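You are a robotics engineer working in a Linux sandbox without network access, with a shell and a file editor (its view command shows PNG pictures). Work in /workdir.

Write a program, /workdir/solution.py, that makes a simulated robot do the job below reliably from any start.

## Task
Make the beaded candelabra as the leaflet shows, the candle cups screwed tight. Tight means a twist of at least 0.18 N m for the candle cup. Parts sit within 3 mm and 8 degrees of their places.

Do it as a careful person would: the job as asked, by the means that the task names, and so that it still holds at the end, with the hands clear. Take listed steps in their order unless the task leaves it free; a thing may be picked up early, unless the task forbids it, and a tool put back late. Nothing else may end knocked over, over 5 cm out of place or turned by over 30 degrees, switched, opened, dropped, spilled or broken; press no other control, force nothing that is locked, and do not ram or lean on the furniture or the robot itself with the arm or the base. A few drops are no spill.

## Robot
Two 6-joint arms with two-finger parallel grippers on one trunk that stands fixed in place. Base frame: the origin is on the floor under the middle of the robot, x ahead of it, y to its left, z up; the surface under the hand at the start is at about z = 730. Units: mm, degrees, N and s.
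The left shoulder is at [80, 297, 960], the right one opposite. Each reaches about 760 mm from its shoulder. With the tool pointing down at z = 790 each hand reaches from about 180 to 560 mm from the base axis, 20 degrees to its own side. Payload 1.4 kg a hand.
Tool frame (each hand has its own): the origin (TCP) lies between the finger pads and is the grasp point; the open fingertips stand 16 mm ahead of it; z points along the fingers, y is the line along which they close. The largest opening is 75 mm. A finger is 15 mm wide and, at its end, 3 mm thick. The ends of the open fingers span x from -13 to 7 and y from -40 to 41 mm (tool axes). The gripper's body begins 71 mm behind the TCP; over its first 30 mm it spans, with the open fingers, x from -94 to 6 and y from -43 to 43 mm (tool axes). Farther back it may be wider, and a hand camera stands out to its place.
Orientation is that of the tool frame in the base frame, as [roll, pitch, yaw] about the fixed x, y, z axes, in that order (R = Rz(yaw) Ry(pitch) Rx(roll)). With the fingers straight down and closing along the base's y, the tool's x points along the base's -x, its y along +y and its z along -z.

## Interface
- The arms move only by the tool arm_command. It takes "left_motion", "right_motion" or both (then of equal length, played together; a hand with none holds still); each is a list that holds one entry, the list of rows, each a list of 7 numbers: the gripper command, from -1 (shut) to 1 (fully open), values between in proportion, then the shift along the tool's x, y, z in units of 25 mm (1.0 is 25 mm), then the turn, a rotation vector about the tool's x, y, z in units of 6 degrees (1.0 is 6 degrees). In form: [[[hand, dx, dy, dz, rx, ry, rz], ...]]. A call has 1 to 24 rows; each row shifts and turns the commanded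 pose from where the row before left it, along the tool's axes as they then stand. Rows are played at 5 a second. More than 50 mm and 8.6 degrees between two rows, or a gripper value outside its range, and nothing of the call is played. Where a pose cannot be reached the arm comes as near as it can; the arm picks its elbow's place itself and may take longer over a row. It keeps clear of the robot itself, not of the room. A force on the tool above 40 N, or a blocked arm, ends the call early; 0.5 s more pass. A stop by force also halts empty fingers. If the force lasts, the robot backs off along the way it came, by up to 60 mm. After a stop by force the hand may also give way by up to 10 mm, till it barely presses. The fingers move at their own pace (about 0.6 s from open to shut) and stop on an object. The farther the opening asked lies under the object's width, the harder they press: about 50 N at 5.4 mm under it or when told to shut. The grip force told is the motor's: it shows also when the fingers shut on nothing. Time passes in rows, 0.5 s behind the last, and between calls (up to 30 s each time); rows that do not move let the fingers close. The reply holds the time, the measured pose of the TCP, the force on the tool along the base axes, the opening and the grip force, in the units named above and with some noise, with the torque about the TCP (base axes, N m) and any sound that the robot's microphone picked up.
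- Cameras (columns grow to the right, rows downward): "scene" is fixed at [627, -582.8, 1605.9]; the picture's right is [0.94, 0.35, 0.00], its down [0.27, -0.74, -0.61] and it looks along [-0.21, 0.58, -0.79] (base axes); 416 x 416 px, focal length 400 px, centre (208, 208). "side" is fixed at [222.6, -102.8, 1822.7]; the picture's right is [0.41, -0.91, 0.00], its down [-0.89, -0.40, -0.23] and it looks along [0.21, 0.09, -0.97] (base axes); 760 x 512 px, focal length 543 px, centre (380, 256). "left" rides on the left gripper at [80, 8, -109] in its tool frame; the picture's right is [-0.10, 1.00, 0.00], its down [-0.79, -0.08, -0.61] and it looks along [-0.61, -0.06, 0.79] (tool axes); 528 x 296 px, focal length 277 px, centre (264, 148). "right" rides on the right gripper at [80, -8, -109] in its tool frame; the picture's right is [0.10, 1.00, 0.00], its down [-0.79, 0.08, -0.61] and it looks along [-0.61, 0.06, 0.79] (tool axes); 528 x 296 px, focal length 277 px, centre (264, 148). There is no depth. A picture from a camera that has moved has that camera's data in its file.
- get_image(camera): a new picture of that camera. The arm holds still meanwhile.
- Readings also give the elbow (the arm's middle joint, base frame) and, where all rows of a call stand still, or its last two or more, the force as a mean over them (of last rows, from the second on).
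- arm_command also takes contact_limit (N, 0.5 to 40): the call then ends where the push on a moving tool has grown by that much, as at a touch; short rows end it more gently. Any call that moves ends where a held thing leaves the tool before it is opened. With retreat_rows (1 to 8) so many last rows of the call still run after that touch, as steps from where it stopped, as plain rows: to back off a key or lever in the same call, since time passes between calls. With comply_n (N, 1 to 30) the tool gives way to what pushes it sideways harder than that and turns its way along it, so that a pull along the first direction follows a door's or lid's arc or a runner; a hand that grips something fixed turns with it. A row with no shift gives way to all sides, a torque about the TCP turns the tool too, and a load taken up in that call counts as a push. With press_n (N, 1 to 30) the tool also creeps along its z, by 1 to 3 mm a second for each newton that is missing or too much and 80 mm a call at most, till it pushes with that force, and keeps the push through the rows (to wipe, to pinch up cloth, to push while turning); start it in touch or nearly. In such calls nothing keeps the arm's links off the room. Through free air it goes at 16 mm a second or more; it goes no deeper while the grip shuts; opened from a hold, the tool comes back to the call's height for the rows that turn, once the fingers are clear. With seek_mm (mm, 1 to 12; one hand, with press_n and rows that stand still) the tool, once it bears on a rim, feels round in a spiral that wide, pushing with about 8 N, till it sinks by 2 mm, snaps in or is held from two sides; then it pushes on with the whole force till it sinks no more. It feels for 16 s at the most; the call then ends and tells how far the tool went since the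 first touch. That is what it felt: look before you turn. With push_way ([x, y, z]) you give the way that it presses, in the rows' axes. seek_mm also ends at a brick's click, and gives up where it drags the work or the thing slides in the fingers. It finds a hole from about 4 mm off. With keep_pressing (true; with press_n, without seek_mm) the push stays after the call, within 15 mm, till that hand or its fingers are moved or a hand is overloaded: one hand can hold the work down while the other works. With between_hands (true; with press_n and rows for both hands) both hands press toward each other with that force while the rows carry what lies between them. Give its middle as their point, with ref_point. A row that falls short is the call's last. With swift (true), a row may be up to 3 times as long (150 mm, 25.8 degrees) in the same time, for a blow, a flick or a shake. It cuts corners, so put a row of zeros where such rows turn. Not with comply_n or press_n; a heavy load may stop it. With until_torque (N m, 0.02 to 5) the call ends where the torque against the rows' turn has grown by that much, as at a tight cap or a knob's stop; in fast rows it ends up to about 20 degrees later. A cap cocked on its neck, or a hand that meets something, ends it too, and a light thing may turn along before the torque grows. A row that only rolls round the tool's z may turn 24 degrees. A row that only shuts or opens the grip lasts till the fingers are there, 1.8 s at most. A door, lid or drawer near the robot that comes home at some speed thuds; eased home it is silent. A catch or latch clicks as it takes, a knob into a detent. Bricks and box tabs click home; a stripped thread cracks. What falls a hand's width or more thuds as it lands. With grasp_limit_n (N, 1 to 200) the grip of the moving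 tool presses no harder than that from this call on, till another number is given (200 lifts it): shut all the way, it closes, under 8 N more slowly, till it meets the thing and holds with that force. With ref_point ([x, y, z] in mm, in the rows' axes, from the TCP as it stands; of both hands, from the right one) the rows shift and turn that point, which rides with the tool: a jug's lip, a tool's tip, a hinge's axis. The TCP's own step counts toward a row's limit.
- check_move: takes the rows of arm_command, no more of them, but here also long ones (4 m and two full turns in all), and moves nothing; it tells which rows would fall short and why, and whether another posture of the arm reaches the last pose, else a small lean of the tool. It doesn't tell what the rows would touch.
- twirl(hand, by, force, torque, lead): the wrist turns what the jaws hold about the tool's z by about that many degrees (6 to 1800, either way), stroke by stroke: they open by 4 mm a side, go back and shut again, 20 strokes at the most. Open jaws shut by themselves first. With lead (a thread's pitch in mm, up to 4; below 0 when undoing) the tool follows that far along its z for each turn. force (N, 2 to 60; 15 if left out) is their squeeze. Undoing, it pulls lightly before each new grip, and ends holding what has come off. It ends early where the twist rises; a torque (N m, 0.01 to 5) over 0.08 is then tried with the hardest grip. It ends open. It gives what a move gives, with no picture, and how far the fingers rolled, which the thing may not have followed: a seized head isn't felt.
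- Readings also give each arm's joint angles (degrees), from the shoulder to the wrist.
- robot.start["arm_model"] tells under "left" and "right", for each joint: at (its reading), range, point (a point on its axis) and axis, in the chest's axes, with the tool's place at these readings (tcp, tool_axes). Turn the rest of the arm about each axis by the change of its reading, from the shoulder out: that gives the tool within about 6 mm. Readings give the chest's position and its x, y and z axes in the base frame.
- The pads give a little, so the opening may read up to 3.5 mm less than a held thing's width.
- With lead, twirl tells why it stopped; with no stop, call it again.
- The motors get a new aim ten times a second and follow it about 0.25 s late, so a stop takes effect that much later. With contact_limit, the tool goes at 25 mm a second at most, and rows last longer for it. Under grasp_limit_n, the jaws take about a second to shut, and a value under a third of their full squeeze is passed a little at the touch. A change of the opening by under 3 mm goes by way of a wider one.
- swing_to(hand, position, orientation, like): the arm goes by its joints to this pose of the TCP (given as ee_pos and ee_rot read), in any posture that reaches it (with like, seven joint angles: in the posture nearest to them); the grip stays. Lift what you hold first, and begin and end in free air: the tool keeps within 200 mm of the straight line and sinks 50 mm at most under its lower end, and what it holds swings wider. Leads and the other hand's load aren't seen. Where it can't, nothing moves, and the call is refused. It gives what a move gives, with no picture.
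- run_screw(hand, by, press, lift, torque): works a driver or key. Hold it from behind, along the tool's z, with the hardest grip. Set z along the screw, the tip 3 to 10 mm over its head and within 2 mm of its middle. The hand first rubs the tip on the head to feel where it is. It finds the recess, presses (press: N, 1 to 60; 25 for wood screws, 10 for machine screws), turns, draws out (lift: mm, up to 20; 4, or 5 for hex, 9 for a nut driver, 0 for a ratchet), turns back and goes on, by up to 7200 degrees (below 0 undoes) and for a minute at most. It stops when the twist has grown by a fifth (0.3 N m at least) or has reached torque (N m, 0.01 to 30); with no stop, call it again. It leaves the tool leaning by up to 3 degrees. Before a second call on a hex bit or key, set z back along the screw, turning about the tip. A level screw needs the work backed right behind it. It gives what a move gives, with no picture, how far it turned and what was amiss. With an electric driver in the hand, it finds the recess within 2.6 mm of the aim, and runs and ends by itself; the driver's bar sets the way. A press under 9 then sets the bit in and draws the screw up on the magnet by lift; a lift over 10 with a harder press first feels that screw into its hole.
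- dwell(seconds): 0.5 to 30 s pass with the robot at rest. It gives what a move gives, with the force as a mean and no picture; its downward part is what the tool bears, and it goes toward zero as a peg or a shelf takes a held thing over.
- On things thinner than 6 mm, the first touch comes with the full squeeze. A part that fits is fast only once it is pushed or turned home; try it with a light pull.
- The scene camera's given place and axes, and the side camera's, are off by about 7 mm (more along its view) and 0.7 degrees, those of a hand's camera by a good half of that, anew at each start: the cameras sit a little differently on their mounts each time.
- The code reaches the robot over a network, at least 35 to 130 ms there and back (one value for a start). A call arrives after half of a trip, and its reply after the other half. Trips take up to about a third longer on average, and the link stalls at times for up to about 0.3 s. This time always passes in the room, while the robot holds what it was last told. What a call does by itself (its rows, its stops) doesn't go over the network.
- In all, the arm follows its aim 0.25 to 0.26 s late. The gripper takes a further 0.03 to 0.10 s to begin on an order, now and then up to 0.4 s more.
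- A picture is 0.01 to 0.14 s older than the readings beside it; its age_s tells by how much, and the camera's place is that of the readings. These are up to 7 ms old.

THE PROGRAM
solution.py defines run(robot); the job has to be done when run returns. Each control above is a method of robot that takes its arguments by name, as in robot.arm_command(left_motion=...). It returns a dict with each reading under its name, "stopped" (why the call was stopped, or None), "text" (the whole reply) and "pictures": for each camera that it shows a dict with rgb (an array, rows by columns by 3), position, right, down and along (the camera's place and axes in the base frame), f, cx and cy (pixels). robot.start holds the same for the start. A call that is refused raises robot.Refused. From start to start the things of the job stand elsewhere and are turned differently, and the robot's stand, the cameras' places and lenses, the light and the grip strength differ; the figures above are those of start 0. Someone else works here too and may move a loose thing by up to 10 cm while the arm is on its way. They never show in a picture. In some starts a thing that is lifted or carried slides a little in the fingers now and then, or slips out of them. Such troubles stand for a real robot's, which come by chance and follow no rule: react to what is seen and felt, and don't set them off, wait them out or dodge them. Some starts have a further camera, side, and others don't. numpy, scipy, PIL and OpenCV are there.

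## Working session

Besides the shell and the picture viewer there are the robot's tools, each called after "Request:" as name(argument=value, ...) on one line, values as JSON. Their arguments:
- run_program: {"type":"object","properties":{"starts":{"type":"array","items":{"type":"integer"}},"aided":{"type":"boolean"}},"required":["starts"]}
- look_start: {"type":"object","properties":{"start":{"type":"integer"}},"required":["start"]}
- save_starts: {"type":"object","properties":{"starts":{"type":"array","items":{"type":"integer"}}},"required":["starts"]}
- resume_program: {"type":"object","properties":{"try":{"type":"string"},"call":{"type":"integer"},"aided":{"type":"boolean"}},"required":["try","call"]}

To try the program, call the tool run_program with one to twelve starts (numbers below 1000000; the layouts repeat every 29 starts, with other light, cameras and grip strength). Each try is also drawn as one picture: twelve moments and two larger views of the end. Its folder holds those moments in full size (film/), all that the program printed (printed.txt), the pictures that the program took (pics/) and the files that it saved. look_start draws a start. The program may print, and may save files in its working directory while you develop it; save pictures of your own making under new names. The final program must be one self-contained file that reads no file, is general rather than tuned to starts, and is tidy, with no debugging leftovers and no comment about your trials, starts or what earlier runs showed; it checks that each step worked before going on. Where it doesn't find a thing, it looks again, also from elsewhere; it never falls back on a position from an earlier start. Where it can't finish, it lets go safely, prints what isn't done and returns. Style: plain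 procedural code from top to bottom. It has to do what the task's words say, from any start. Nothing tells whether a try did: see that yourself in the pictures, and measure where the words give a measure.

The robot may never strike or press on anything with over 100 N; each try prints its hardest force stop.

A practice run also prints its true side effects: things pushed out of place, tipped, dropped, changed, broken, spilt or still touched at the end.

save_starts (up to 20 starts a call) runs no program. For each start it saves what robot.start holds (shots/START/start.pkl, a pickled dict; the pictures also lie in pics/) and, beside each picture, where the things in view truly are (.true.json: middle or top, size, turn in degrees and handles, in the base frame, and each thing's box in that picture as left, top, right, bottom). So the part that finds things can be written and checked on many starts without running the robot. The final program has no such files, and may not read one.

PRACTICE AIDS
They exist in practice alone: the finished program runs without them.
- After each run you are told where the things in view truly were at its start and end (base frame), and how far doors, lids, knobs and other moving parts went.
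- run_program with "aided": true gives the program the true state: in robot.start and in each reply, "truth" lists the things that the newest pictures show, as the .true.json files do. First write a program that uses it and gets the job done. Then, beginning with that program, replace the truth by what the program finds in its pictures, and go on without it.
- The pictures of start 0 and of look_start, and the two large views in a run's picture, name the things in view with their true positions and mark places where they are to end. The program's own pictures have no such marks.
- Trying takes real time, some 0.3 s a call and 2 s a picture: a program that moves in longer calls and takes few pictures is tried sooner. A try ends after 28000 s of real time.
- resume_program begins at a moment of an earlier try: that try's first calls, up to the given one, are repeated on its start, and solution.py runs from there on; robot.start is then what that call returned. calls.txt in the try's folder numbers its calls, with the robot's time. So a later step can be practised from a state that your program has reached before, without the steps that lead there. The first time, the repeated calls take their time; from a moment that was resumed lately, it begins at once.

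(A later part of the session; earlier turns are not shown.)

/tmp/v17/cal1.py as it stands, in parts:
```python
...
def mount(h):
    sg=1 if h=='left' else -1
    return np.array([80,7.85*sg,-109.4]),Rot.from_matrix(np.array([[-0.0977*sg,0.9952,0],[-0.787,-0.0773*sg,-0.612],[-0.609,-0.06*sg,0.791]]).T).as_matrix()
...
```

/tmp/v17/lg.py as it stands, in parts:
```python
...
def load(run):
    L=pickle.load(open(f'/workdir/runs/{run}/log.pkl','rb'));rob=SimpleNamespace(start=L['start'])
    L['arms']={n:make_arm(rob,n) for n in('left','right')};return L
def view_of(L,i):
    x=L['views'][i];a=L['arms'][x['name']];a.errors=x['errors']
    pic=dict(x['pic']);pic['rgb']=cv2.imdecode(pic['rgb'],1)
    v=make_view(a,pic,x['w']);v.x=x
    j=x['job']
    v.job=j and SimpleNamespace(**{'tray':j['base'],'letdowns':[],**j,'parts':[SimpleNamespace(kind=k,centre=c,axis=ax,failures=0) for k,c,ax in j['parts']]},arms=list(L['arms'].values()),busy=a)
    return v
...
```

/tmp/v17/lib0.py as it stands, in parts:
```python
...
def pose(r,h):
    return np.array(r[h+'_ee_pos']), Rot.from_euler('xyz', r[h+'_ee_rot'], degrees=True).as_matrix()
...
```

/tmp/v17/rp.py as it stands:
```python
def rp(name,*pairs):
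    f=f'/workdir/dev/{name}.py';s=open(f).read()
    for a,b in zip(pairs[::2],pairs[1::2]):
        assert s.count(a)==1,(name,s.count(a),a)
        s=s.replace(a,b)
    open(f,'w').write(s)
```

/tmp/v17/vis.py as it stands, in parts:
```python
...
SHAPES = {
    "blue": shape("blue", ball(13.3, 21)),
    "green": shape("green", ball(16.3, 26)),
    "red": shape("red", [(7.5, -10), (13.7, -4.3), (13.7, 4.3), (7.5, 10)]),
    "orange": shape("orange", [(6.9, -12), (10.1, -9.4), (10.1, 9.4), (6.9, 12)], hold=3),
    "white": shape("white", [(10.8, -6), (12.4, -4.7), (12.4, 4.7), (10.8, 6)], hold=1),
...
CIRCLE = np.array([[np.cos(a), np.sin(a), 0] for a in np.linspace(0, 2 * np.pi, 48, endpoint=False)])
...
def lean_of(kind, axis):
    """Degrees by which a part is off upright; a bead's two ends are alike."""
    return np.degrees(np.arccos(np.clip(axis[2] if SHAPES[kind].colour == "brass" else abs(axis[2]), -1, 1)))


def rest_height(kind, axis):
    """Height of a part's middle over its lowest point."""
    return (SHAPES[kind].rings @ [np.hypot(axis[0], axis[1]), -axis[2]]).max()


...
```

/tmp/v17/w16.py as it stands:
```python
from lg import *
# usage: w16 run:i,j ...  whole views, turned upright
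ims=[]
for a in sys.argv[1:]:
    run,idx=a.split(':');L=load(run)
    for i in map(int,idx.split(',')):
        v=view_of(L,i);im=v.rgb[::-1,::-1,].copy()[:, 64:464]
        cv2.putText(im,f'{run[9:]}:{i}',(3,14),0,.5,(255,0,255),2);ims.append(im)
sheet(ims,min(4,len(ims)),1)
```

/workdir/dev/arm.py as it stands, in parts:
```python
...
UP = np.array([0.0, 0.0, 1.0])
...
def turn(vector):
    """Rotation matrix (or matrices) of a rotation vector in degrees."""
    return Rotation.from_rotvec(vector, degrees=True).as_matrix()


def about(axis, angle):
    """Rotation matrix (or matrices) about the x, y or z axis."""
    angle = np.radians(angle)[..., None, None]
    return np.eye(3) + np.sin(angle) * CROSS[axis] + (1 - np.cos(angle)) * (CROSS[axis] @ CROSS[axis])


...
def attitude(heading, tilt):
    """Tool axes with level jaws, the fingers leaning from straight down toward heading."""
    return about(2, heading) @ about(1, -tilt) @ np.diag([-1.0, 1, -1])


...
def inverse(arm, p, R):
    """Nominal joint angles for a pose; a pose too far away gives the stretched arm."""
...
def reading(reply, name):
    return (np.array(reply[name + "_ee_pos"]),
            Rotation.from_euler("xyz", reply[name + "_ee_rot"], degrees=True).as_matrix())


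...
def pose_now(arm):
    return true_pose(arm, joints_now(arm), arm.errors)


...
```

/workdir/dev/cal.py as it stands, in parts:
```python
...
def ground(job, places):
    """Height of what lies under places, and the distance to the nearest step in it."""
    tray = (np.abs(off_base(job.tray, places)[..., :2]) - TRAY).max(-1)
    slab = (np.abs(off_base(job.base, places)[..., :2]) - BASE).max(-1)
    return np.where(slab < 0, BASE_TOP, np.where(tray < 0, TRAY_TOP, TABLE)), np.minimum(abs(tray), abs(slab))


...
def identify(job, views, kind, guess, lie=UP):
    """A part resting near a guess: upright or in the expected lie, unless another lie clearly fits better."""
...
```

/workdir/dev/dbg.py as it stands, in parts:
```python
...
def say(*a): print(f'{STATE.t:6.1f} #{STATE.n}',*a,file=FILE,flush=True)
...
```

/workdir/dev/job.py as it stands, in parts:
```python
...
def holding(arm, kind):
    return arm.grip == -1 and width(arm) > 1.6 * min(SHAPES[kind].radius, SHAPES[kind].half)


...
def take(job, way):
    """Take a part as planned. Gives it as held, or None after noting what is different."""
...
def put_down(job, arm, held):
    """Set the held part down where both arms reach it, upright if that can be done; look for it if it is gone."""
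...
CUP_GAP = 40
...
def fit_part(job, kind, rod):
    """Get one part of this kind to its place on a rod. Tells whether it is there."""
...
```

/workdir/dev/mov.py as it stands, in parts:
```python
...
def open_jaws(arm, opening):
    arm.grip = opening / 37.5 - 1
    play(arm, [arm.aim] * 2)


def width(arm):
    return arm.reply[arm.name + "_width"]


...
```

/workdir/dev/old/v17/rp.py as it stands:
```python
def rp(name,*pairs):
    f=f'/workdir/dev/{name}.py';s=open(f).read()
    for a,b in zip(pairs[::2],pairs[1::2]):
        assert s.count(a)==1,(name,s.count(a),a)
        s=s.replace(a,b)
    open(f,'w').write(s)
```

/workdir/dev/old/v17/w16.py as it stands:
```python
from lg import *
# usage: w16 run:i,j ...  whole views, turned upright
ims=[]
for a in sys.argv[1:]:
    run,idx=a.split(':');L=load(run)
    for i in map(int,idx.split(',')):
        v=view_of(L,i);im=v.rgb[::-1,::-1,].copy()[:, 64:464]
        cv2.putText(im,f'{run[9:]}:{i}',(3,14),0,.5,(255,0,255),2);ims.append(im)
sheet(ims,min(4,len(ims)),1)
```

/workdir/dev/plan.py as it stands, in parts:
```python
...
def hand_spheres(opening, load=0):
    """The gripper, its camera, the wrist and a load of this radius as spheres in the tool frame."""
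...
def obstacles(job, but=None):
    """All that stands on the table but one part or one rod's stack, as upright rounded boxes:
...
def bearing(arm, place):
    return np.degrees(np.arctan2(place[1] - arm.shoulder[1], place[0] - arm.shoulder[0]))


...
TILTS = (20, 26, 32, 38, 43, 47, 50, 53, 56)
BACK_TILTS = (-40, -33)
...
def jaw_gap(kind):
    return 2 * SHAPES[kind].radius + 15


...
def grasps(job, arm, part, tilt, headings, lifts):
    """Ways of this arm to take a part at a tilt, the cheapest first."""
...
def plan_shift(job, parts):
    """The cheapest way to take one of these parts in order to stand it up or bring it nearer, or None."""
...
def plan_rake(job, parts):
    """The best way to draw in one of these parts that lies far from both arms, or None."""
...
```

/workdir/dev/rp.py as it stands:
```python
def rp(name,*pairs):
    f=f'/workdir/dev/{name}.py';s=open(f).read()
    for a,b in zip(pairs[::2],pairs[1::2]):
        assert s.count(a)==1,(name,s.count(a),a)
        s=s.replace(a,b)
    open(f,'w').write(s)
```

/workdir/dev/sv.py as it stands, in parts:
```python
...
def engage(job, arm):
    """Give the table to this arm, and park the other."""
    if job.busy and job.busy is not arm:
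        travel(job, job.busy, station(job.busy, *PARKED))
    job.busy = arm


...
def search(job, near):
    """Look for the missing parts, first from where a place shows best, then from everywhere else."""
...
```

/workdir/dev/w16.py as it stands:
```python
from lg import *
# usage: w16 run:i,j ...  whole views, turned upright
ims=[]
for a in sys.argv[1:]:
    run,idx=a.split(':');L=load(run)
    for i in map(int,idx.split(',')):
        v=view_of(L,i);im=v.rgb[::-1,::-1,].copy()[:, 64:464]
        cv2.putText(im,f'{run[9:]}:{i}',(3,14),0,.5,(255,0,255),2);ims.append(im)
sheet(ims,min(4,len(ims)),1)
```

```bash
cd /workdir; cat dev/cal.py
```

```text
# ---------------------------------------------------------------- finding the base and the parts

NEEDED = {"blue": 3, "green": 1, "red": 2, "orange": 3, "white": 3, "dish": 3, "cup": 3}
TABLE, TRAY_TOP, RIM_TOP, BASE_TOP, COLLAR_TOP = 730.0, 739.0, 744.0, 757.0, 760.0
TRAY, BASE = np.array([136.0, 300]), np.array([37.0, 114])
ROD_SPACING, ROD_RADIUS = 78.0, 3.0
ROD_TIP = {-1: 831.5, 0: 897.5, 1: 831.5}
GRID = np.stack(np.meshgrid(np.arange(220, 850, 3.0), np.arange(-580, 580, 3.0), [0], indexing="ij"), -1)[:, :, 0]


def on_base(base, points):
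    """Points of the candelabra's own frame (heights as they are) in the robot's; base is x, y and yaw."""
    return np.asarray(points) @ about(2, base[2]).T + [base[0], base[1], 0]


def off_base(base, points):
    return (points - [base[0], base[1], 0]) @ about(2, base[2])


def rod_point(base, rod, height):
    return on_base(base, [0, rod * ROD_SPACING, height])


def ground(job, places):
    """Height of what lies under places, and the distance to the nearest step in it."""
    tray = (np.abs(off_base(job.tray, places)[..., :2]) - TRAY).max(-1)
    slab = (np.abs(off_base(job.base, places)[..., :2]) - BASE).max(-1)
    return np.where(slab < 0, BASE_TOP, np.where(tray < 0, TRAY_TOP, TABLE)), np.minimum(abs(tray), abs(slab))


def from_above(views, colour, height):
    """The table as these views show it from above: a grid at this height, and the likeness to a colour on it."""
    grid = GRID + np.multiply.outer(height, UP)
    total, weight = np.zeros(grid.shape[:2], np.float32), np.full(grid.shape[:2], 1e-3, np.float32)
    for view in views:
        pixels = project(view.camera, grid)
        distance = np.linalg.norm(grid - view.camera[0], axis=-1)
        seen = sample(view.free, pixels) * np.minimum(250 / distance, 1.3) ** 4 * (distance < 520)
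        total += seen * sample(likeness(view.tone, colour), pixels)
        weight += seen
    return grid, total / weight


def ring_mean(image, inner, outer):
    """Mean of a grid's values from inner to outer mm round each of its places."""
    radius = 3 * np.hypot(*np.mgrid[-7:8, -7:8])
    ring = (radius >= inner) & (radius < outer)
    return cv2.filter2D(image, -1, ring / ring.sum())


def guesses(views, kind, floor):
    """Places of a kind of part, the likeliest first: a blob of its colour, or for a white bead a pale ring."""
    form = SHAPES[kind]
    if kind == "white":
        grid, pale = from_above(views, "pale", floor + 2 * form.half)
        blob = ring_mean(pale, 5, 10) - np.maximum(pale, ring_mean(pale, 13, 19))
        grid, least = grid - form.half * UP, 0.003
    else:
        grid, colour = from_above(views, form.colour, floor + form.half)
        blob = cv2.GaussianBlur(colour, (0, 0), form.radius / 5) - cv2.GaussianBlur(colour, (0, 0), form.radius / 2)
        least = 0.06
    peaks = (blob == cv2.dilate(blob, np.ones((9, 9)))) & (blob > least)
    return grid[peaks][np.argsort(-blob[peaks])]


def fuse(sightings, guess, spread):
    """The place that several sightings and a guess agree on."""
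    total = np.diag(1 / np.square(spread))
    pull = total @ guess
    for s in sightings:
        weight = np.linalg.inv(4 * np.linalg.inv(s.information + 1e-4 * np.eye(3)) + 0.5 * np.eye(3))
        total, pull = total + weight, pull + weight @ s.centre
    return np.linalg.solve(total, pull)


def examine(views, kind, guess, axis=UP, reach=12, slack=6):
    """A part of this kind as the views show it within reach mm of a guess whose height is good to slack mm."""
    centre = guess
    for radius in (reach, 3):
        seen = [sighting(view, kind, centre, axis, radius)
                for view in views if np.linalg.norm(centre - view.camera[0]) < 520]
        seen = sorted((s for s in seen if s), key=lambda s: -s.score)
        if not seen:
            return None
        good = [s for s in seen if s.score > 0.7 * seen[0].score] or seen[:1]
        centre = fuse(good, guess, [50, 50, slack])
    score = np.mean([s.score for s in seen[:len(seen) // 2 + 1]])
    return SimpleNamespace(kind=kind, centre=centre, axis=axis, sightings=good, score=score, slack=5, rod=None,
                           failures=0)


def identify(job, views, kind, guess, lie=UP):
    """A part resting near a guess: upright or in the expected lie, unless another lie clearly fits better."""
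    floor, step = ground(job, guess)
    at_step = step < SHAPES[kind].radius + 5

    def resting(place, axis, radius):
        middle = np.append(place[:2], floor + rest_height(kind, axis))
        return examine(views, kind, middle, axis, radius, 4 if at_step else 0.5)

    def best_of(place, axes):
        parts = [resting(place, axis, 12 if kind == "cup" else 6) for axis in axes]
        return max((part for part in parts if part), key=lambda part: part.score, default=first)

    first = resting(guess, lie, 12)
    if first is None or first.score < 0.25:
        return None
    brass = SHAPES[kind].colour == "brass"
    leans = [20] * bool(at_step) + [45, 68] * (kind in ROUND)
    axes = [turn(lean * way) @ UP for lean in leans for way in CIRCLE[::4]]
    axes += list(CIRCLE[:48 if brass else 24:2]) + [-UP] * brass
    views = [s.view for s in first.sightings[:3]]
    if kind in ROUND:
        axes += [hole_axis(s.view, kind, s.centre) for s in first.sightings[:3]]
    best, plain = best_of(first.centre, axes), best_of(first.centre, [UP, lie])
    for step in (8, 4) * (kind in ROUND):
        best = best_of(best.centre, turn(step * np.vstack([np.zeros(3), np.eye(3), -np.eye(3)])) @ best.axis)
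    if best.score > plain.score + 0.05 and lean_of(kind, best.axis) > 13:
        return best
    return first if plain.axis is lie else plain


def find_base(views):
    """Place and yaw of the slate base, or None."""
    grid, slate = from_above(views, "slate", BASE_TOP)
    brass = cv2.GaussianBlur(from_above(views, "brass", COLLAR_TOP)[1], (0, 0), 2)
    pad = np.mgrid[-48:49, -48:49].transpose(1, 2, 0) * 3.0
    best = (0, None)
    for yaw in range(-48, 49, 3):
        local = pad @ about(2, yaw)[:2, :2]
        rods = sum(np.linalg.norm(local - [0, rod * ROD_SPACING], axis=-1) < 7 for rod in ROD_TIP)
        slab = (np.abs(local) < BASE).all(-1)
        score = cv2.filter2D(slate, -1, slab / slab.sum()) + cv2.filter2D(brass, -1, rods / rods.sum())
        if score.max() > best[0]:
            best = (score.max(), np.append(grid.reshape(-1, 3)[score.argmax(), :2], yaw))
    return best[1] if best[0] > 0.5 else None


def find_leaflet(views, base):
    """Front, right and left end of the leaflet's foot in the candelabra's frame; if unseen, all behind the tray."""
    grid, white = from_above(views, "white", TABLE + 3)
    local = off_base(base, grid)
    paper = (white > 0.55) & (local[..., 0] > TRAY[0]) & (np.abs(local[..., 1]) < TRAY[1] + 100)
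    paper = cv2.morphologyEx(paper.astype(np.uint8), cv2.MORPH_OPEN, np.ones((3, 3)))
    count, labels, stats, _ = cv2.connectedComponentsWithStats(paper)
    if count < 2 or stats[1:, cv2.CC_STAT_AREA].max() < 300:
        return np.array([TRAY[0] + 20, -TRAY[1] / 2, TRAY[1] / 2])
    sheet = local[labels == 1 + stats[1:, cv2.CC_STAT_AREA].argmax()]
    foot = sheet[sheet[:, 0] < sheet[:, 0].min() + 45]
    return np.array([foot[:, 0].min(), foot[:, 1].min(), foot[:, 1].max()])


def vacant(job, place):
    """Whether a further part could lie here: off the leaflet, the rods and the known parts."""
    x, y, _ = off_base(job.tray, place)
    front, right, left = job.leaflet
    taken = [part.centre for part in job.parts] + [rod_point(job.base, rod, 0) for rod in ROD_TIP]
    return not (x > front and right < y < left) and all(np.hypot(*(place - other)[:2]) > 19 for other in taken)


def letdowns(job, place):
    """How often the hand has come here for a part in vain."""
    return sum(np.linalg.norm(place - other) < 12 for other in job.letdowns)


def find_parts(job, views, wanted, any_lie=False):
    """Add to the job's loose parts up to the wanted numbers of each kind, the surest first."""
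    floor, found = ground(job, GRID)[0], []
    for kind, count in wanted.items():
        places = [guess for guess in guesses(views, kind, floor)[:60] if vacant(job, guess)]
        for guess in places[:count + {"white": 16, "dish": 9, "cup": 9}.get(kind, 3)]:
            part = identify(job, views, kind, guess) if any_lie else examine(views, kind, guess)
            if part:
                part.score -= 0.15 * letdowns(job, part.centre) + 0.1 * (len(part.sightings) == 1)
                found += [part] * bool(part.score > 0.5)
    wanted = dict(wanted)
    for part in sorted(found, key=lambda part: -part.score):
        if wanted[part.kind] and vacant(job, part.centre):
            job.parts.append(part)
            wanted[part.kind] -= 1


# ---------------------------------------------------------------- calibration

FINGERTIP = np.array([6.0, 1, 15])
FINGER_RIM = np.array([[6, 12.5, -28], [6, 7, -10], [6, 2, 15], [6, 0, 15], [-5, 0, 15], [-25, 0, -13]], float)


def find_fingertips(arm, views):
    """Pixels of the two open fingertips, which stand still while all behind them blurs."""
    still = np.mean([view.rgb for view in views], 0).astype(np.float32)
    view = SimpleNamespace(camera=hand_camera(arm), slopes=slopes_of(cv2.GaussianBlur(still, (0, 0), 0.7)),
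                           free=np.ones(still.shape[:2], np.float32))
    tips = []
    for side in (1, -1):
        points, ways = along_polygon(finger_points(FINGER_RIM, 75, side), 60)
        pixels, normals = drawn(view.camera, points, ways)
        tip = finger_points(FINGERTIP, 75, side)
        shifts = shifts_within(28)
        move = shifted(view, tip, shifts[np.argmax(edge_score(view, pixels[:, None] + shifts, normals))]) - tip
        across = view.camera[1].T[:2]
        step = fit_edges(view, points + move, ways, slides(points, across), [3, 3])[0]
        tips.append(project(view.camera, tip + move + step @ across))
    return np.array(tips)


def adjust(arms, marks, base=None):
    """Fit both arms' errors, the marks' places and the base to all sightings of the marks."""
    seen = [(index, s) for index, mark in enumerate(marks) for s in mark.sightings]
    loose = np.array([mark.rod is None for mark in marks], bool)
    start = np.array([mark.centre for mark in marks]).reshape(-1, 3)
    slack = np.array([[100, 100, mark.slack] for mark in marks]).reshape(-1, 3)[loose]
    fixed = np.array([[0, mark.rod * ROD_SPACING, mark.centre[2]] for mark in marks if mark.rod is not None])
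    tips = np.array([finger_points(FINGERTIP, 75, side) for side in (1, -1)])
    own = [[(index, s) for index, s in seen if s.view.arm is arm] for arm in arms]
    data = [(np.array([index for index, _ in rows], int), np.array([s.view.q for _, s in rows]).reshape(-1, 6),
             np.array([s.pixel for _, s in rows]).reshape(-1, 2)) for rows in own]
    count = len(SPREAD) * len(arms)

    def unpack(x):
        places = start.copy()
        places[loose] += x[count + 3:].reshape(-1, 3)
        if len(fixed):
            places[~loose] = on_base(base + x[count:count + 3], fixed)
        return x[:count].reshape(len(arms), -1) * SPREAD + USUAL, places

    def misfit(x):
        errors, places = unpack(x)
        pixels = []
        for arm, error, (index, q, pixel) in zip(arms, errors, data):
            mount = (arm.mount[0] + error[20:23], arm.mount[1] @ turn(error[23:26]))
            pixels.append(2 * (project(mount, tips) - arm.tips))
            if len(index):
                p, R = camera_pose(arm, q, error)
                local = np.einsum("ni,nij->nj", places[index] - p, R)
                pixels.append(local[:, :2] / local[:, 2:] * FOCAL + PRINCIPAL - pixel)
        pixels = np.concatenate(pixels).ravel()
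        return np.concatenate([pixels / (1 + pixels ** 2 / 2) ** 0.3, x[:count], x[count:count + 3] / 100,
                               (x[count + 3:].reshape(-1, 3) / slack).ravel()])

    first = np.concatenate([(arm.errors - USUAL) / SPREAD for arm in arms] + [np.zeros(3 + 3 * loose.sum())])
    x = least_squares(misfit, first, ftol=1e-4, max_nfev=25).x
    errors, places = unpack(x)
    for arm, error in zip(arms, errors):
        arm.errors = error
    for mark, place in zip(marks, places):
        mark.centre = place
    return None if base is None else base + x[count:count + 3]


def align_wrist(arm, sightings):
    """Search for the wrist's zeros at which this arm's views agree best on where the beads lie."""
    q = np.array([s.view.q for s in sightings])
    ways = np.array([np.append((s.pixel - PRINCIPAL) / FOCAL, 1) for s in sightings])
    heights = np.array([735 + SHAPES[s.kind].half for s in sightings])
    pairs = np.array([[a.kind == b.kind and a.view is not b.view for a in sightings] for b in sightings])

    def agreement(errors):
        p, R = camera_pose(arm, q, errors)
        way = np.einsum("nij,nj->ni", R, ways)
        places = p + way * ((heights - p[:, 2]) / way[:, 2])[:, None]
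        return (pairs / (1 + ((places[:, None] - places) ** 2).sum(-1) / 64)).sum()

    grid = itertools.product(range(-10, 11, 2), range(-6, 7, 2), range(-8, 9, 2))
    arm.errors = max((np.r_[arm.errors[:3], zeros, arm.errors[6:]] for zeros in grid), key=agreement)


def gather(sightings, gap):
    """Group sightings of one kind that point to the same place."""
    marks = []
    for s in sorted(sightings, key=lambda s: -s.information.trace()):
        place = on_level(s.view.camera, s.pixel, 735 + SHAPES[s.kind].half)
        near = [m for m in marks if m.kind == s.kind and np.linalg.norm(m.centre - place) < gap]
        if not near:
            marks.append(SimpleNamespace(kind=s.kind, centre=place, sightings=[s], slack=5, rod=None))
        elif all(other.view is not s.view for other in near[0].sightings):
            near[0].sightings.append(s)
    return [mark for mark in marks if len(mark.sightings) > 1]


def calibrate(job, views):
    """Learn both arms' errors from their views of the table, and where everything is. False if the base isn't seen."""
    def refit(marks, base=None):
        base = adjust(job.arms, marks, base)
        for view in views:
            settle_view(view)
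        return base

    for arm in job.arms:
        arm.tips = find_fingertips(arm, [view for view in views if view.arm is arm])
    refit([])
    beads = [sighting(view, kind, guess, reach=7) for view in views for kind in ("blue", "green", "red", "orange")
             for guess in guesses([view], kind, 735)[:4]]
    beads = [s for s in beads if s and s.score > 0.6]
    for arm in job.arms:
        own = [s for s in beads if s.view.arm is arm]
        if own:
            align_wrist(arm, own)
    for view in views:
        settle_view(view)
    for gap in (25, 15):
        refit(gather(beads, gap))
    base = find_base(views)
    if base is None:
        return False
    collars = [examine(views, "collar", rod_point(base, rod, COLLAR_TOP - 1.5)) for rod in ROD_TIP]
    if not all(collar and collar.score > 0.4 for collar in collars):
        return False
    for rod, collar in zip(ROD_TIP, collars):
        collar.rod, collar.centre[2] = rod, COLLAR_TOP - 1.5
    job.base, job.tray, job.leaflet, job.parts = base, base, find_leaflet(views, base), []
    find_parts(job, views, NEEDED)
    sure = [part for part in job.parts if part.score > 0.7]
    for part in sure:
        height, step = ground(job, part.centre)
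        if step > SHAPES[part.kind].radius + 5:
            part.centre[2], part.slack = height + SHAPES[part.kind].half, 0.5
    job.base = job.tray = refit(sure + collars, base)
    return True
```

```bash
cd /workdir; cat dev/lg.py; python3 dev/w16.py 027_start128:158,159,163,165,167,168,169,170,171,172,173,174
```

```text
from off import *
exec(source('arm','mov','vis','cal','plan','sv','job'))
from sheet import sheet
np.set_printoptions(precision=1,suppress=True,linewidth=220,sign=' ')
def load(run):
    L=pickle.load(open(f'/workdir/runs/{run}/log.pkl','rb'));rob=SimpleNamespace(start=L['start'])
    L['arms']={n:make_arm(rob,n) for n in('left','right')};return L
def view_of(L,i):
    x=L['views'][i];a=L['arms'][x['name']];a.errors=x['errors']
    pic=dict(x['pic']);pic['rgb']=cv2.imdecode(pic['rgb'],1)
    v=make_view(a,pic,x['w']);v.x=x
    j=x['job']
    v.job=j and SimpleNamespace(**{'tray':j['base'],'letdowns':[],**j,'parts':[SimpleNamespace(kind=k,centre=c,axis=ax,failures=0) for k,c,ax in j['parts']]},arms=list(L['arms'].values()),busy=a)
    return v
def dots(v,im,P,col,k,org=(0,0),r=1.0):
    for u in (project(v.camera,P)+.5-org)*k-.5:
        if (abs(u)<3000).all(): cv2.circle(im,(int(round(u[0]*8)),int(round(u[1]*8))),int(8*r),col,-1,cv2.LINE_AA,3)
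def crop(v,c,w,h,k):
    u=project(v.camera,c);x0=int(np.clip(u[0]-w/2,0,528-w));y0=int(np.clip(u[1]-h/2,0,296-h))
    return cv2.resize(v.rgb[y0:y0+h,x0:x0+w],None,fx=k,fy=k,interpolation=cv2.INTER_CUBIC),np.array([x0,y0])
```

View /workdir/pics/a.png

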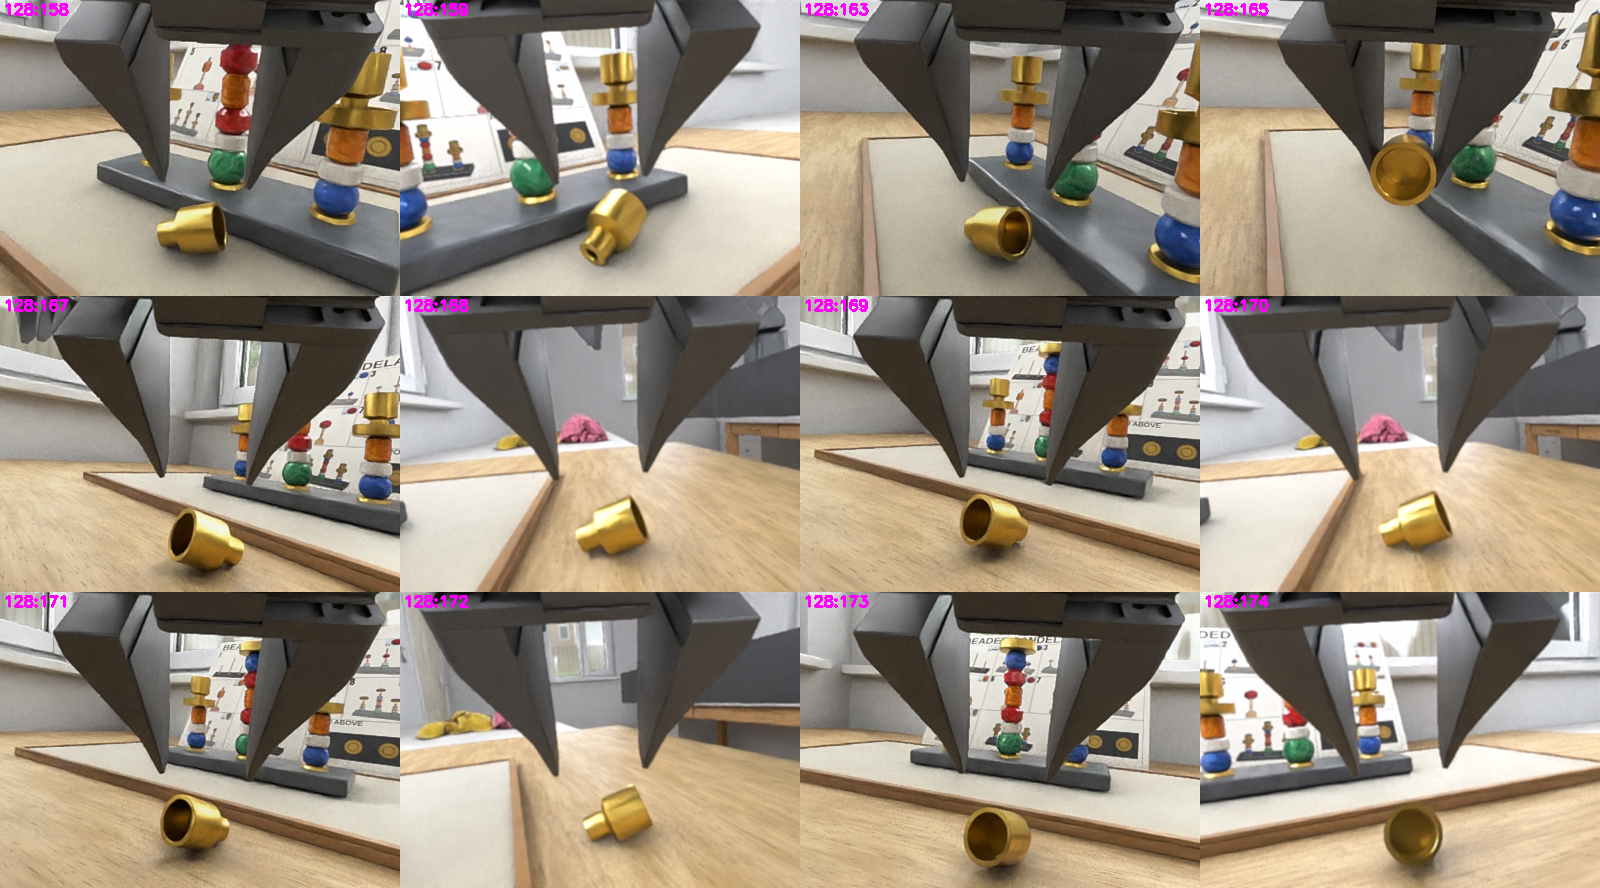

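```bash
cd /workdir; cat > dev/w57.py <<'E'
from lg import *
import re,glob,sys,time
# all close looks at cups that were judged (or expected) not upright: compare with the present identify
for f in sorted(glob.glob('/workdir/runs/02[3-9]_start*/out.txt')+glob.glob('/workdir/runs/01*_start*/out.txt')):
    run=f.split('/')[-2];lines=open(f).read().split('\n');rows=[]
    kind=None
    for l in lines:
        m=re.search(r'PLAN (\w+) \(.*?\) (left|right) \[(.*?)\]',l)
        if m: kind=m.group(1);c=np.array(m.group(3).split(),float)
        m=re.search(r' look v(\d+) ([\d.]+) moved \[(.*?)\] axis \[(.*?)\]',l)
        if m and kind=='cup':
            ax=np.array(m.group(4).split(),float)
            if ax[2]<0.9: rows.append((int(m.group(1)),float(m.group(2)),c,ax))
    if not rows: continue
    try: L=load(run)
    except Exception as e: continue
    for i,s,c,ax in rows:
        try: v=view_of(L,i)
        except Exception as e: print(run,'skip',e);break
        lie=min(v.job.parts,key=lambda p:np.linalg.norm(p.centre-c)).axis
        t=time.process_time();p=identify(v.job,[v],'cup',c,lie)
        f=lambda a:f'az {np.degrees(np.arctan2(a[1],a[0])):5.0f} lean {np.degrees(np.arccos(np.clip(a[2]/np.linalg.norm(a),-1,1))):4.0f}'
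        T=[x for x in v.x['truth'] or [] if x['name'].startswith('cand') and np.linalg.norm(x['centre']-c)<30]
        print(run,i,f'old {s:.2f}',f(ax),'| new',p and f'{p.score:.2f} {f(p.axis)} {p.centre}',f'{time.process_time()-t:.1f}s',T and (T[0]['centre'],T[0]['tilt']) or '')
E
cd dev; python3 - <<'E'
from rp import rp
rp('cal','''    axes += list(CIRCLE[:48 if brass else 24:2]) + [-UP] * brass
''','''    axes += list(CIRCLE[:48 if brass else 24:2]) + [-UP] * brass
    axes += list(turn(CUP_RECLINE * CIRCLE[::2]) @ UP) * (kind == "cup")
''',
'''ROD_TIP = {-1''','''# The lean of a fallen cup that rests on its foot and its shoulder.
CUP_RECLINE = 69
ROD_TIP = {-1''')
E
cd ..; timeout 550 python3 dev/w57.py
```

```text
015_start53 137 old 0.84 az   119 lean   90 | new 0.85 az   120 lean   90 [ 365.5  170.1  742.8] 0.6s 
023_start107 241 old 0.59 az   -45 lean   90 | new 0.58 az     0 lean    0 [463.7 -21.3 757.4] 0.5s 
023_start107 242 old 0.80 az   119 lean   90 | new 0.77 az   135 lean   90 [ 334.9   22.3  743.2] 0.5s 
023_start107 246 old 0.86 az   180 lean   90 | new 0.87 az   180 lean   90 [ 371.     0.5  743.2] 0.7s 
023_start107 247 old 0.88 az     0 lean   90 | new 0.95 az   180 lean   90 [ 373.2    0.2  743.3] 0.7s 
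023_start107 248 old 0.67 az     0 lean   90 | new 0.88 az   180 lean   90 [ 373.4    0.8  743.2] 0.7s 
023_start110 154 old 0.71 az   -17 lean   90 | new 0.88 az   165 lean   90 [ 336.4   40.4  742.9] 0.6s 
023_start110 155 old 0.88 az   163 lean   90 | new 0.89 az   165 lean   90 [ 334.    40.5  743. ] 0.7s 
023_start110 156 old 0.81 az   180 lean   90 | new 0.81 az   165 lean   90 [ 333.3   39.1  743. ] 0.8s 
023_start110 164 old 0.74 az  -163 lean   90 | new 0.78 az   180 lean   90 [ 348.7   11.5  743. ] 0.7s 
023_start110 166 old 0.83 az    17 lean   90 | new 1.04 az  -165 lean   69 [ 345.4   11.6  743.4] 0.7s 
023_start110 172 old 0.78 az  -135 lean   90 | new 0.78 az  -135 lean   90 [343.4  -5.3 743.1] 0.8s 
023_start110 173 old 0.91 az  -135 lean   90 | new 0.87 az  -135 lean   90 [344.9  -3.9 742.9] 0.7s 
027_start128 93 old 0.83 az   -45 lean   90 | new 0.91 az   -75 lean   69 [ 463.3   32.6  752.4] 0.7s 
027_start128 125 old 0.78 az     0 lean   90 | new 0.78 az     0 lean   90 [ 434.6  282.2  752.2] 0.8s 
027_start128 129 old 1.01 az  -108 lean   90 | new 1.01 az  -110 lean   90 [312.3  -4.2 743.4] 0.8s 
027_start128 158 old 0.80 az   -29 lean   90 | new 0.91 az   -75 lean   69 [ 461.9   32.8  751.9] 0.8s 
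027_start128 159 old 0.63 az   -61 lean   90 | new 0.90 az   -75 lean   69 [ 461.4   31.6  752.5] 0.7s 
027_start128 160 old 0.82 az   -29 lean   90 | new 0.90 az   -75 lean   69 [ 461.5   31.3  752.3] 0.8s 
027_start128 161 old 0.73 az   -61 lean   90 | new 0.90 az   -75 lean   69 [ 460.5   30.8  752.4] 0.7s 
027_start128 162 old 0.81 az   -29 lean   90 | new 0.93 az   -75 lean   69 [ 460.8   32.5  752.4] 0.7s 
027_start128 163 old 0.61 az   -45 lean   90 | new 0.93 az   -75 lean   69 [ 462.1   31.9  752.5] 0.7s 
027_start128 167 old 0.67 az    90 lean   90 | new 0.85 az   165 lean   69 [352.8  -5.  743.2] 0.8s 
027_start128 168 old 0.74 az  -151 lean   90 | new 0.87 az   165 lean   69 [350.7  -6.9 743. ] 0.7s 
027_start128 169 old 0.64 az    90 lean   90 | new 0.95 az   165 lean   69 [354.3  -5.3 743.1] 0.6s 
027_start128 170 old 0.70 az  -151 lean   90 | new 0.85 az   165 lean   69 [350.1  -6.9 743.1] 0.6s 
027_start128 171 old 0.57 az    73 lean   90 | new 0.89 az   165 lean   69 [353.8  -5.7 743.1] 0.7s 
027_start128 172 old 0.79 az  -163 lean   90 | new 0.85 az   165 lean   69 [350.7  -5.3 743.4] 0.6s 
027_start128 173 old 0.74 az   163 lean   90 | new 0.95 az   165 lean   69 [353.2  -6.9 743.2] 0.7s 
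027_start128 174 old 0.80 az   163 lean   90 | new 0.92 az   165 lean   69 [351.2  -7.3 742.9] 0.7s 
```

```bash
cd /workdir; cat > dev/w58.py <<'E'
from lg import *
import sys,time,collections
L=load('027_start128');v=view_of(L,158);view_of(L,159);job=v.job;job.failed_poses=[]
def show(p):
    job.parts=[p];w=plan_shift(job,[p])
    if w is None: return 'none',None
    az=np.degrees(np.arctan2(p.axis[1],p.axis[0]));d=round((w.heading-az)%360)
    return ('ends' if d%180 else 'stand' if w.cost<15 else 'carry'),f'{w.arm.name} rel{d} t{w.tilt} lift {w.lift} cost {w.cost:.1f}'
mk=lambda k,x,y,az,lean:(lambda ax:SimpleNamespace(kind=k,centre=np.array([x,y,ground(job,np.array([x,y,0.]))[0]+rest_height(k,ax)]),axis=ax,failures=0))(about(2,az)@about(1,lean)@UP)
print(show(mk('cup',461.5,31.5,-75,69)),show(mk('cup',352,-6,165,69)))
rng=np.random.default_rng(0)
for k,lean in (('cup',90),('cup',69),('orange',90)):
    C=collections.Counter()
    for n in range(60):
        while True:
            x,y=rng.uniform(290,640),rng.uniform(-330,330)
            h,s=ground(job,np.array([x,y,0.]))
            if s>18 and h<750: break
        az=rng.uniform(-180,180);r=show(mk(k,x,y,az,lean));C[r[0]]+=1
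        if r[0] in('none',) : print('  ',k,round(x),round(y),round(az),r,plan_rake(job,job.parts) is not None)
    print(k,lean,dict(C))
E
time python3 dev/w58.py
```

```text
('stand', 'right rel180 t26 lift 0 cost 7.0') ('stand', 'left rel180 t38 lift 0 cost 1.1')
   cup 628 41 -87 ('none', None) False
cup 90 {'stand': 32, 'ends': 11, 'carry': 16, 'none': 1}
   cup 592 133 -74 ('none', None) False
   cup 592 43 -6 ('none', None) False
   cup 601 87 -52 ('none', None) False
cup 69 {'stand': 34, 'carry': 14, 'none': 3, 'ends': 9}
   orange 615 -18 142 ('none', None) False
orange 90 {'stand': 53, 'ends': 6, 'none': 1}
real	0m59.830s
user	0m59.826s
sys	0m0.101s
```

```bash
cd /workdir/dev; ls x*.py; grep -n "jaw_gap\|let_go(" *.py | grep -v "^[xwtv][0-9]"; python3 - <<'E'
from rp import rp
rp('plan','''def jaw_gap(kind):
    return 2 * SHAPES[kind].radius + 15
''','''def jaw_gap(kind, axis=UP):
    """How far the jaws open for a part with this axis in the tool frame."""
    across = np.array([0, np.hypot(axis[0], axis[2]), axis[1]])
    return max(rest_height(kind, across) + rest_height(kind, -across), 2 * SHAPES[kind].radius) + 15
''',
'hold = SHAPES[kind].hold * axis\n','hold = SHAPES[kind].hold * axis * [1, 0, 1]\n',
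'''    spheres = hand_spheres(jaw_gap(part.kind))
    gaps =''','''    spheres = hand_spheres(max(jaw_gap(part.kind, part.axis @ way.pose[1]) for way in ways))
    gaps =''',
'''    for part, arm in itertools.product(parts, job.arms):
        lying = abs(part.axis[2]) < 0.85
        headings = bearing(arm, part.centre) + np.arange(-84, 85, 6)
        if lying:
            headings = np.degrees(np.arctan2(part.axis[1], part.axis[0])) + np.array([0, 90, 180, 270])
        for tilt in TILTS + BACK_TILTS:
            ways = grasps(job, arm, part, tilt, headings, (0, 2, 5, 8, 11, 13.5))
            for way in itertools.islice(ways, 4 if lying else 1):
''','''    for part, arm in itertools.product(parts, job.arms):
        fans = [bearing(arm, part.centre) + np.arange(-84, 85, 6)]
        if abs(part.axis[2]) < 0.85:
            fans = np.degrees(np.arctan2(part.axis[1], part.axis[0])) + np.array([[0], [90], [180], [270]])
        for tilt, headings in itertools.product(TILTS + BACK_TILTS, fans):
            way = next(grasps(job, arm, part, tilt, headings, (0, 2, 5, 8, 11, 13.5)), None)
            if way:
''',
'spheres, boxes = hand_spheres(jaw_gap(held.kind)), obstacles(job)\n','spheres, boxes = hand_spheres(jaw_gap(held.kind, held.axis)), obstacles(job)\n')
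rp('job','''    spare = width(arm) - 2 * SHAPES[part.kind].radius
    return holding(arm, part.kind) and spare < 3 and (spare > -4 or lean_of(part.kind, part.axis) > 10)
''','''    least = 2 * SHAPES[part.kind].radius - 4 if lean_of(part.kind, part.axis) < 10 else 0
    return holding(arm, part.kind) and least < width(arm) < jaw_gap(part.kind, part.axis @ pose_now(arm)[1]) - 12
''',
'''    arm.grip = jaw_gap(part.kind) / 37.5 - 1
''','''    gap = jaw_gap(part.kind, part.axis @ way.pose[1])
    arm.grip = gap / 37.5 - 1
''',
'let_go(arm, part.kind, 40, 15)','let_go(arm, gap, 40, 15)',
'''def let_go(arm, kind, up, back):
    open_jaws(arm, jaw_gap(kind))''','''def let_go(arm, gap, up, back):
    open_jaws(arm, gap)''',
'return let_go(arm, held.kind, 40, 15)','return let_go(arm, jaw_gap(held.kind, held.axis), 40, 15)',
'''    let_go(arm, held.kind, 40, 15)
    search''','''    let_go(arm, jaw_gap(held.kind, held.axis), 40, 15)
    search''',
'let_go(arm, held.kind, 5, 35)','let_go(arm, jaw_gap(held.kind), 5, 35)',
'let_go(arm, "cup", 5, 35)','let_go(arm, CUP_GAP, 5, 35)')
E
cd ..; time python3 dev/w58.py; sed -n 750,760p runs/027_start128/calls.txt | cut -c1-200; ls runs/027_start128
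```

```text
x1.py
x2.py
x3.py
x4.py
x5.py
x6.py
x7.py
xlib.py
job.py:39:    arm.grip = jaw_gap(part.kind) / 37.5 - 1
job.py:68:    let_go(arm, part.kind, 40, 15)
job.py:72:def let_go(arm, kind, up, back):
job.py:73:    open_jaws(arm, jaw_gap(kind))
job.py:103:            return let_go(arm, held.kind, 40, 15)
job.py:106:    let_go(arm, held.kind, 40, 15)
job.py:206:    gaps = clearance([(p - depth * UP, R) for depth in depths], hand_spheres(jaw_gap(held.kind)),
job.py:211:    let_go(arm, held.kind, 5, 35)
job.py:253:    let_go(arm, "cup", 5, 35)
plan.py:112:def jaw_gap(kind):
plan.py:173:    spheres = hand_spheres(jaw_gap(part.kind))
plan.py:200:    spheres, boxes, ways = hand_spheres(jaw_gap(kind)), obstacles(job, but=rod), []
plan.py:322:    spheres, boxes = hand_spheres(jaw_gap(held.kind)), obstacles(job)
('stand', 'right rel180 t26 lift 0 cost 7.0') ('stand', 'left rel180 t38 lift 0 cost 1.1')
   cup 628 41 -87 ('none', None) False
cup 90 {'stand': 33, 'ends': 11, 'carry': 15, 'none': 1}
   cup 592 133 -74 ('none', None) False
   cup 604 55 -166 ('none', None) False
   cup 592 43 -6 ('none', None) False
   cup 526 -91 -61 ('none', None) False
   cup 601 87 -52 ('none', None) False
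cup 69 {'stand': 37, 'carry': 11, 'none': 5, 'ends': 7}
   orange 615 -18 142 ('none', None) False
orange 90 {'stand': 54, 'ends': 5, 'none': 1}
750 1125.3 s arm_command
751 1126.5 s arm_command
752 1127.7 s arm_command
753 1128.9 s arm_command
754 1129.7 s arm_command
755 1130.9 s arm_command
756 1131.0 s get_image
757 1134.1 s arm_command
758 1135.3 s arm_command
759 1136.8 s arm_command
760 1136.9 s get_image
calls.txt
film
film.png
log.pkl
out.txt
pics
printed.txt
solution.py
real	0m55.397s
user	0m55.255s
sys	0m0.111s
```

```bash
cd /workdir; cat > dev/mkx.py <<'E'
# usage: mkx.py run view name  -> dev/name.py with resumed(robot): the job's state at that view
from lg import *
import sys
L=load(sys.argv[1]);i=int(sys.argv[2]);j=L['views'][i]['job'];r=lambda x:np.round(x,5).tolist()
E={x['name']:r(x['errors']) for x in L['views'][:i+1]}
M={n:(r(a.mount[0]),r(a.mount[1])) for n,a in L['arms'].items()}
open(f'/workdir/dev/{sys.argv[3]}.py','w').write(f'''
def resumed(robot,busy):
    E={E};M={M};arms=[]
    for n,side in (("left",1),("right",-1)):
        a=SimpleNamespace(robot=robot,name=n,side=side,shoulder=np.array([60.0,300*side,960]),mount=(np.array(M[n][0]),Rotation.from_matrix(M[n][1]).as_matrix()),errors=np.array(E[n]),aim=reading(robot.start,n),reply=robot.start)
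        a.grip=min(width(a)/37.5-1,1);a.middle=inverse(a,np.array([420.0,280*side,850]),attitude(0,0));arms.append(a)
    job=SimpleNamespace(arms=arms,busy=arms[busy],letdowns=[],failed_poses=[],stacks={j['stacks']},base=np.array({r(j['base'])}),tray=np.array({r(j['tray'])}),leaflet=np.array({r(j['leaflet'])}),
        parts=[SimpleNamespace(kind=k,centre=np.array(c),axis=np.array(a),failures=0) for k,c,a in {[(k,r(c),r(a)) for k,c,a in j['parts']]}])
    STATE.job=job;return job
''')
E
python3 dev/mkx.py 027_start128 158 xs; cat > dev/x8.py <<'E'

def experiment(robot):
    job=resumed(robot,1)
    real=grasps
    def by_ends(job,arm,part,tilt,headings,lifts):
        az=np.degrees(np.arctan2(part.axis[1],part.axis[0]))
        if STATE.force and abs(part.axis[2])<0.85 and round(headings[0]-az)%180==0: return iter(())
        return real(job,arm,part,tilt,headings,lifts)
    globals()['grasps']=by_ends
    STATE.force=True;done=0
    for n in range(10):
        way=plan_shift(job,job.parts)
        if way is None or lean_of('cup',way.part.axis)<10: break
        held=take(job,way)
        if held:
            put_down(job,way.arm,held);done+=1
        if done==3: break
    STATE.force=False;say('---- natural');job.parts[0].failures=0
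    fit_part(job,'cup',0);engage(job,None)
E
python3 dev/mk.py dbg xs x8
```

```text
1993 lines
```

Request:
resume_program(try="027_start128", call=756, aided=true)

```text
start 128: the program ran to its end; ended at 1301 s after 121 calls; force stops 0; side effects: none; picture: runs/028_start128/film.png
truly, at the start (base frame, mm): blue round bead middle [544.0, 295.0, 749.0], turned 67.0 degrees; white disc bead middle [448.0, -15.0, 745.0], turned -55.0 degrees; orange barrel bead middle [623.0, 398.0, 742.0], turned -117.0 degrees; drip dish middle [476.0, 310.0, 744.0], turned -146.0 degrees; green large round bead middle [645.0, 24.0, 752.0], turned 102.0 degrees; white disc bead middle [698.0, 371.0, 736.0], turned -131.0 degrees; red lantern bead middle [440.0, 125.0, 749.0], turned 160.0 degrees; orange barrel bead middle [333.0, 386.0, 742.0], turned 50.0 degrees; red lantern bead middle [488.0, -126.0, 749.0], turned 135.0 degrees; blue round bead middle [441.0, -73.0, 749.0], turned 40.0 degrees; drip dish middle [350.0, 159.0, 735.0], turned -58.0 degrees; blue round bead middle [609.0, -142.0, 749.0], turned -16.0 degrees; white disc bead middle [620.0, 70.0, 745.0], turned -92.0 degrees; orange barrel bead middle [419.0, -142.0, 751.0], turned 1.0 degrees; drip dish middle [723.0, -273.0, 735.0], turned -2.0 degrees; candle cup middle [279.0, -110.0, 748.0], turned -99.0 degrees
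truly, at the end (base frame, mm): blue round bead middle [531.0, 123.0, 771.0], turned 47.0 degrees; white disc bead middle [531.0, -33.0, 788.0], turned -39.0 degrees; orange barrel bead middle [531.0, 123.0, 806.0], turned -148.0 degrees; drip dish middle [623.0, 29.0, 744.0], turned 68.0 degrees; green large round bead middle [531.0, 46.0, 774.0], turned 121.0 degrees; white disc bead middle [531.0, 123.0, 788.0], turned -160.0 degrees; red lantern bead middle [531.0, 45.0, 809.0], turned 148.0 degrees; orange barrel bead middle [531.0, 45.0, 831.0], turned 4.0 degrees; red lantern bead middle [531.0, 45.0, 853.0], turned 150.0 degrees; blue round bead middle [531.0, 45.0, 873.0], turned 55.0 degrees; drip dish middle [531.0, 124.0, 823.0], turned -54.0 degrees; blue round bead middle [532.0, -33.0, 771.0], turned -3.0 degrees; white disc bead middle [531.0, 45.0, 793.0], turned -74.0 degrees; orange barrel bead middle [532.0, -33.0, 806.0], turned 18.0 degrees; drip dish middle [531.0, -33.0, 823.0], turned 24.0 degrees; candle cup middle [531.0, 123.0, 839.0], turned -94.0 degrees
end 1300.7 {-1: ['blue', 'white', 'orange', 'dish', 'cup'], 0: ['green', 'white', 'red', 'orange', 'red', 'blue', 'dish'], 1: ['blue', 'white', 'orange', 'dish', 'cup']}
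```

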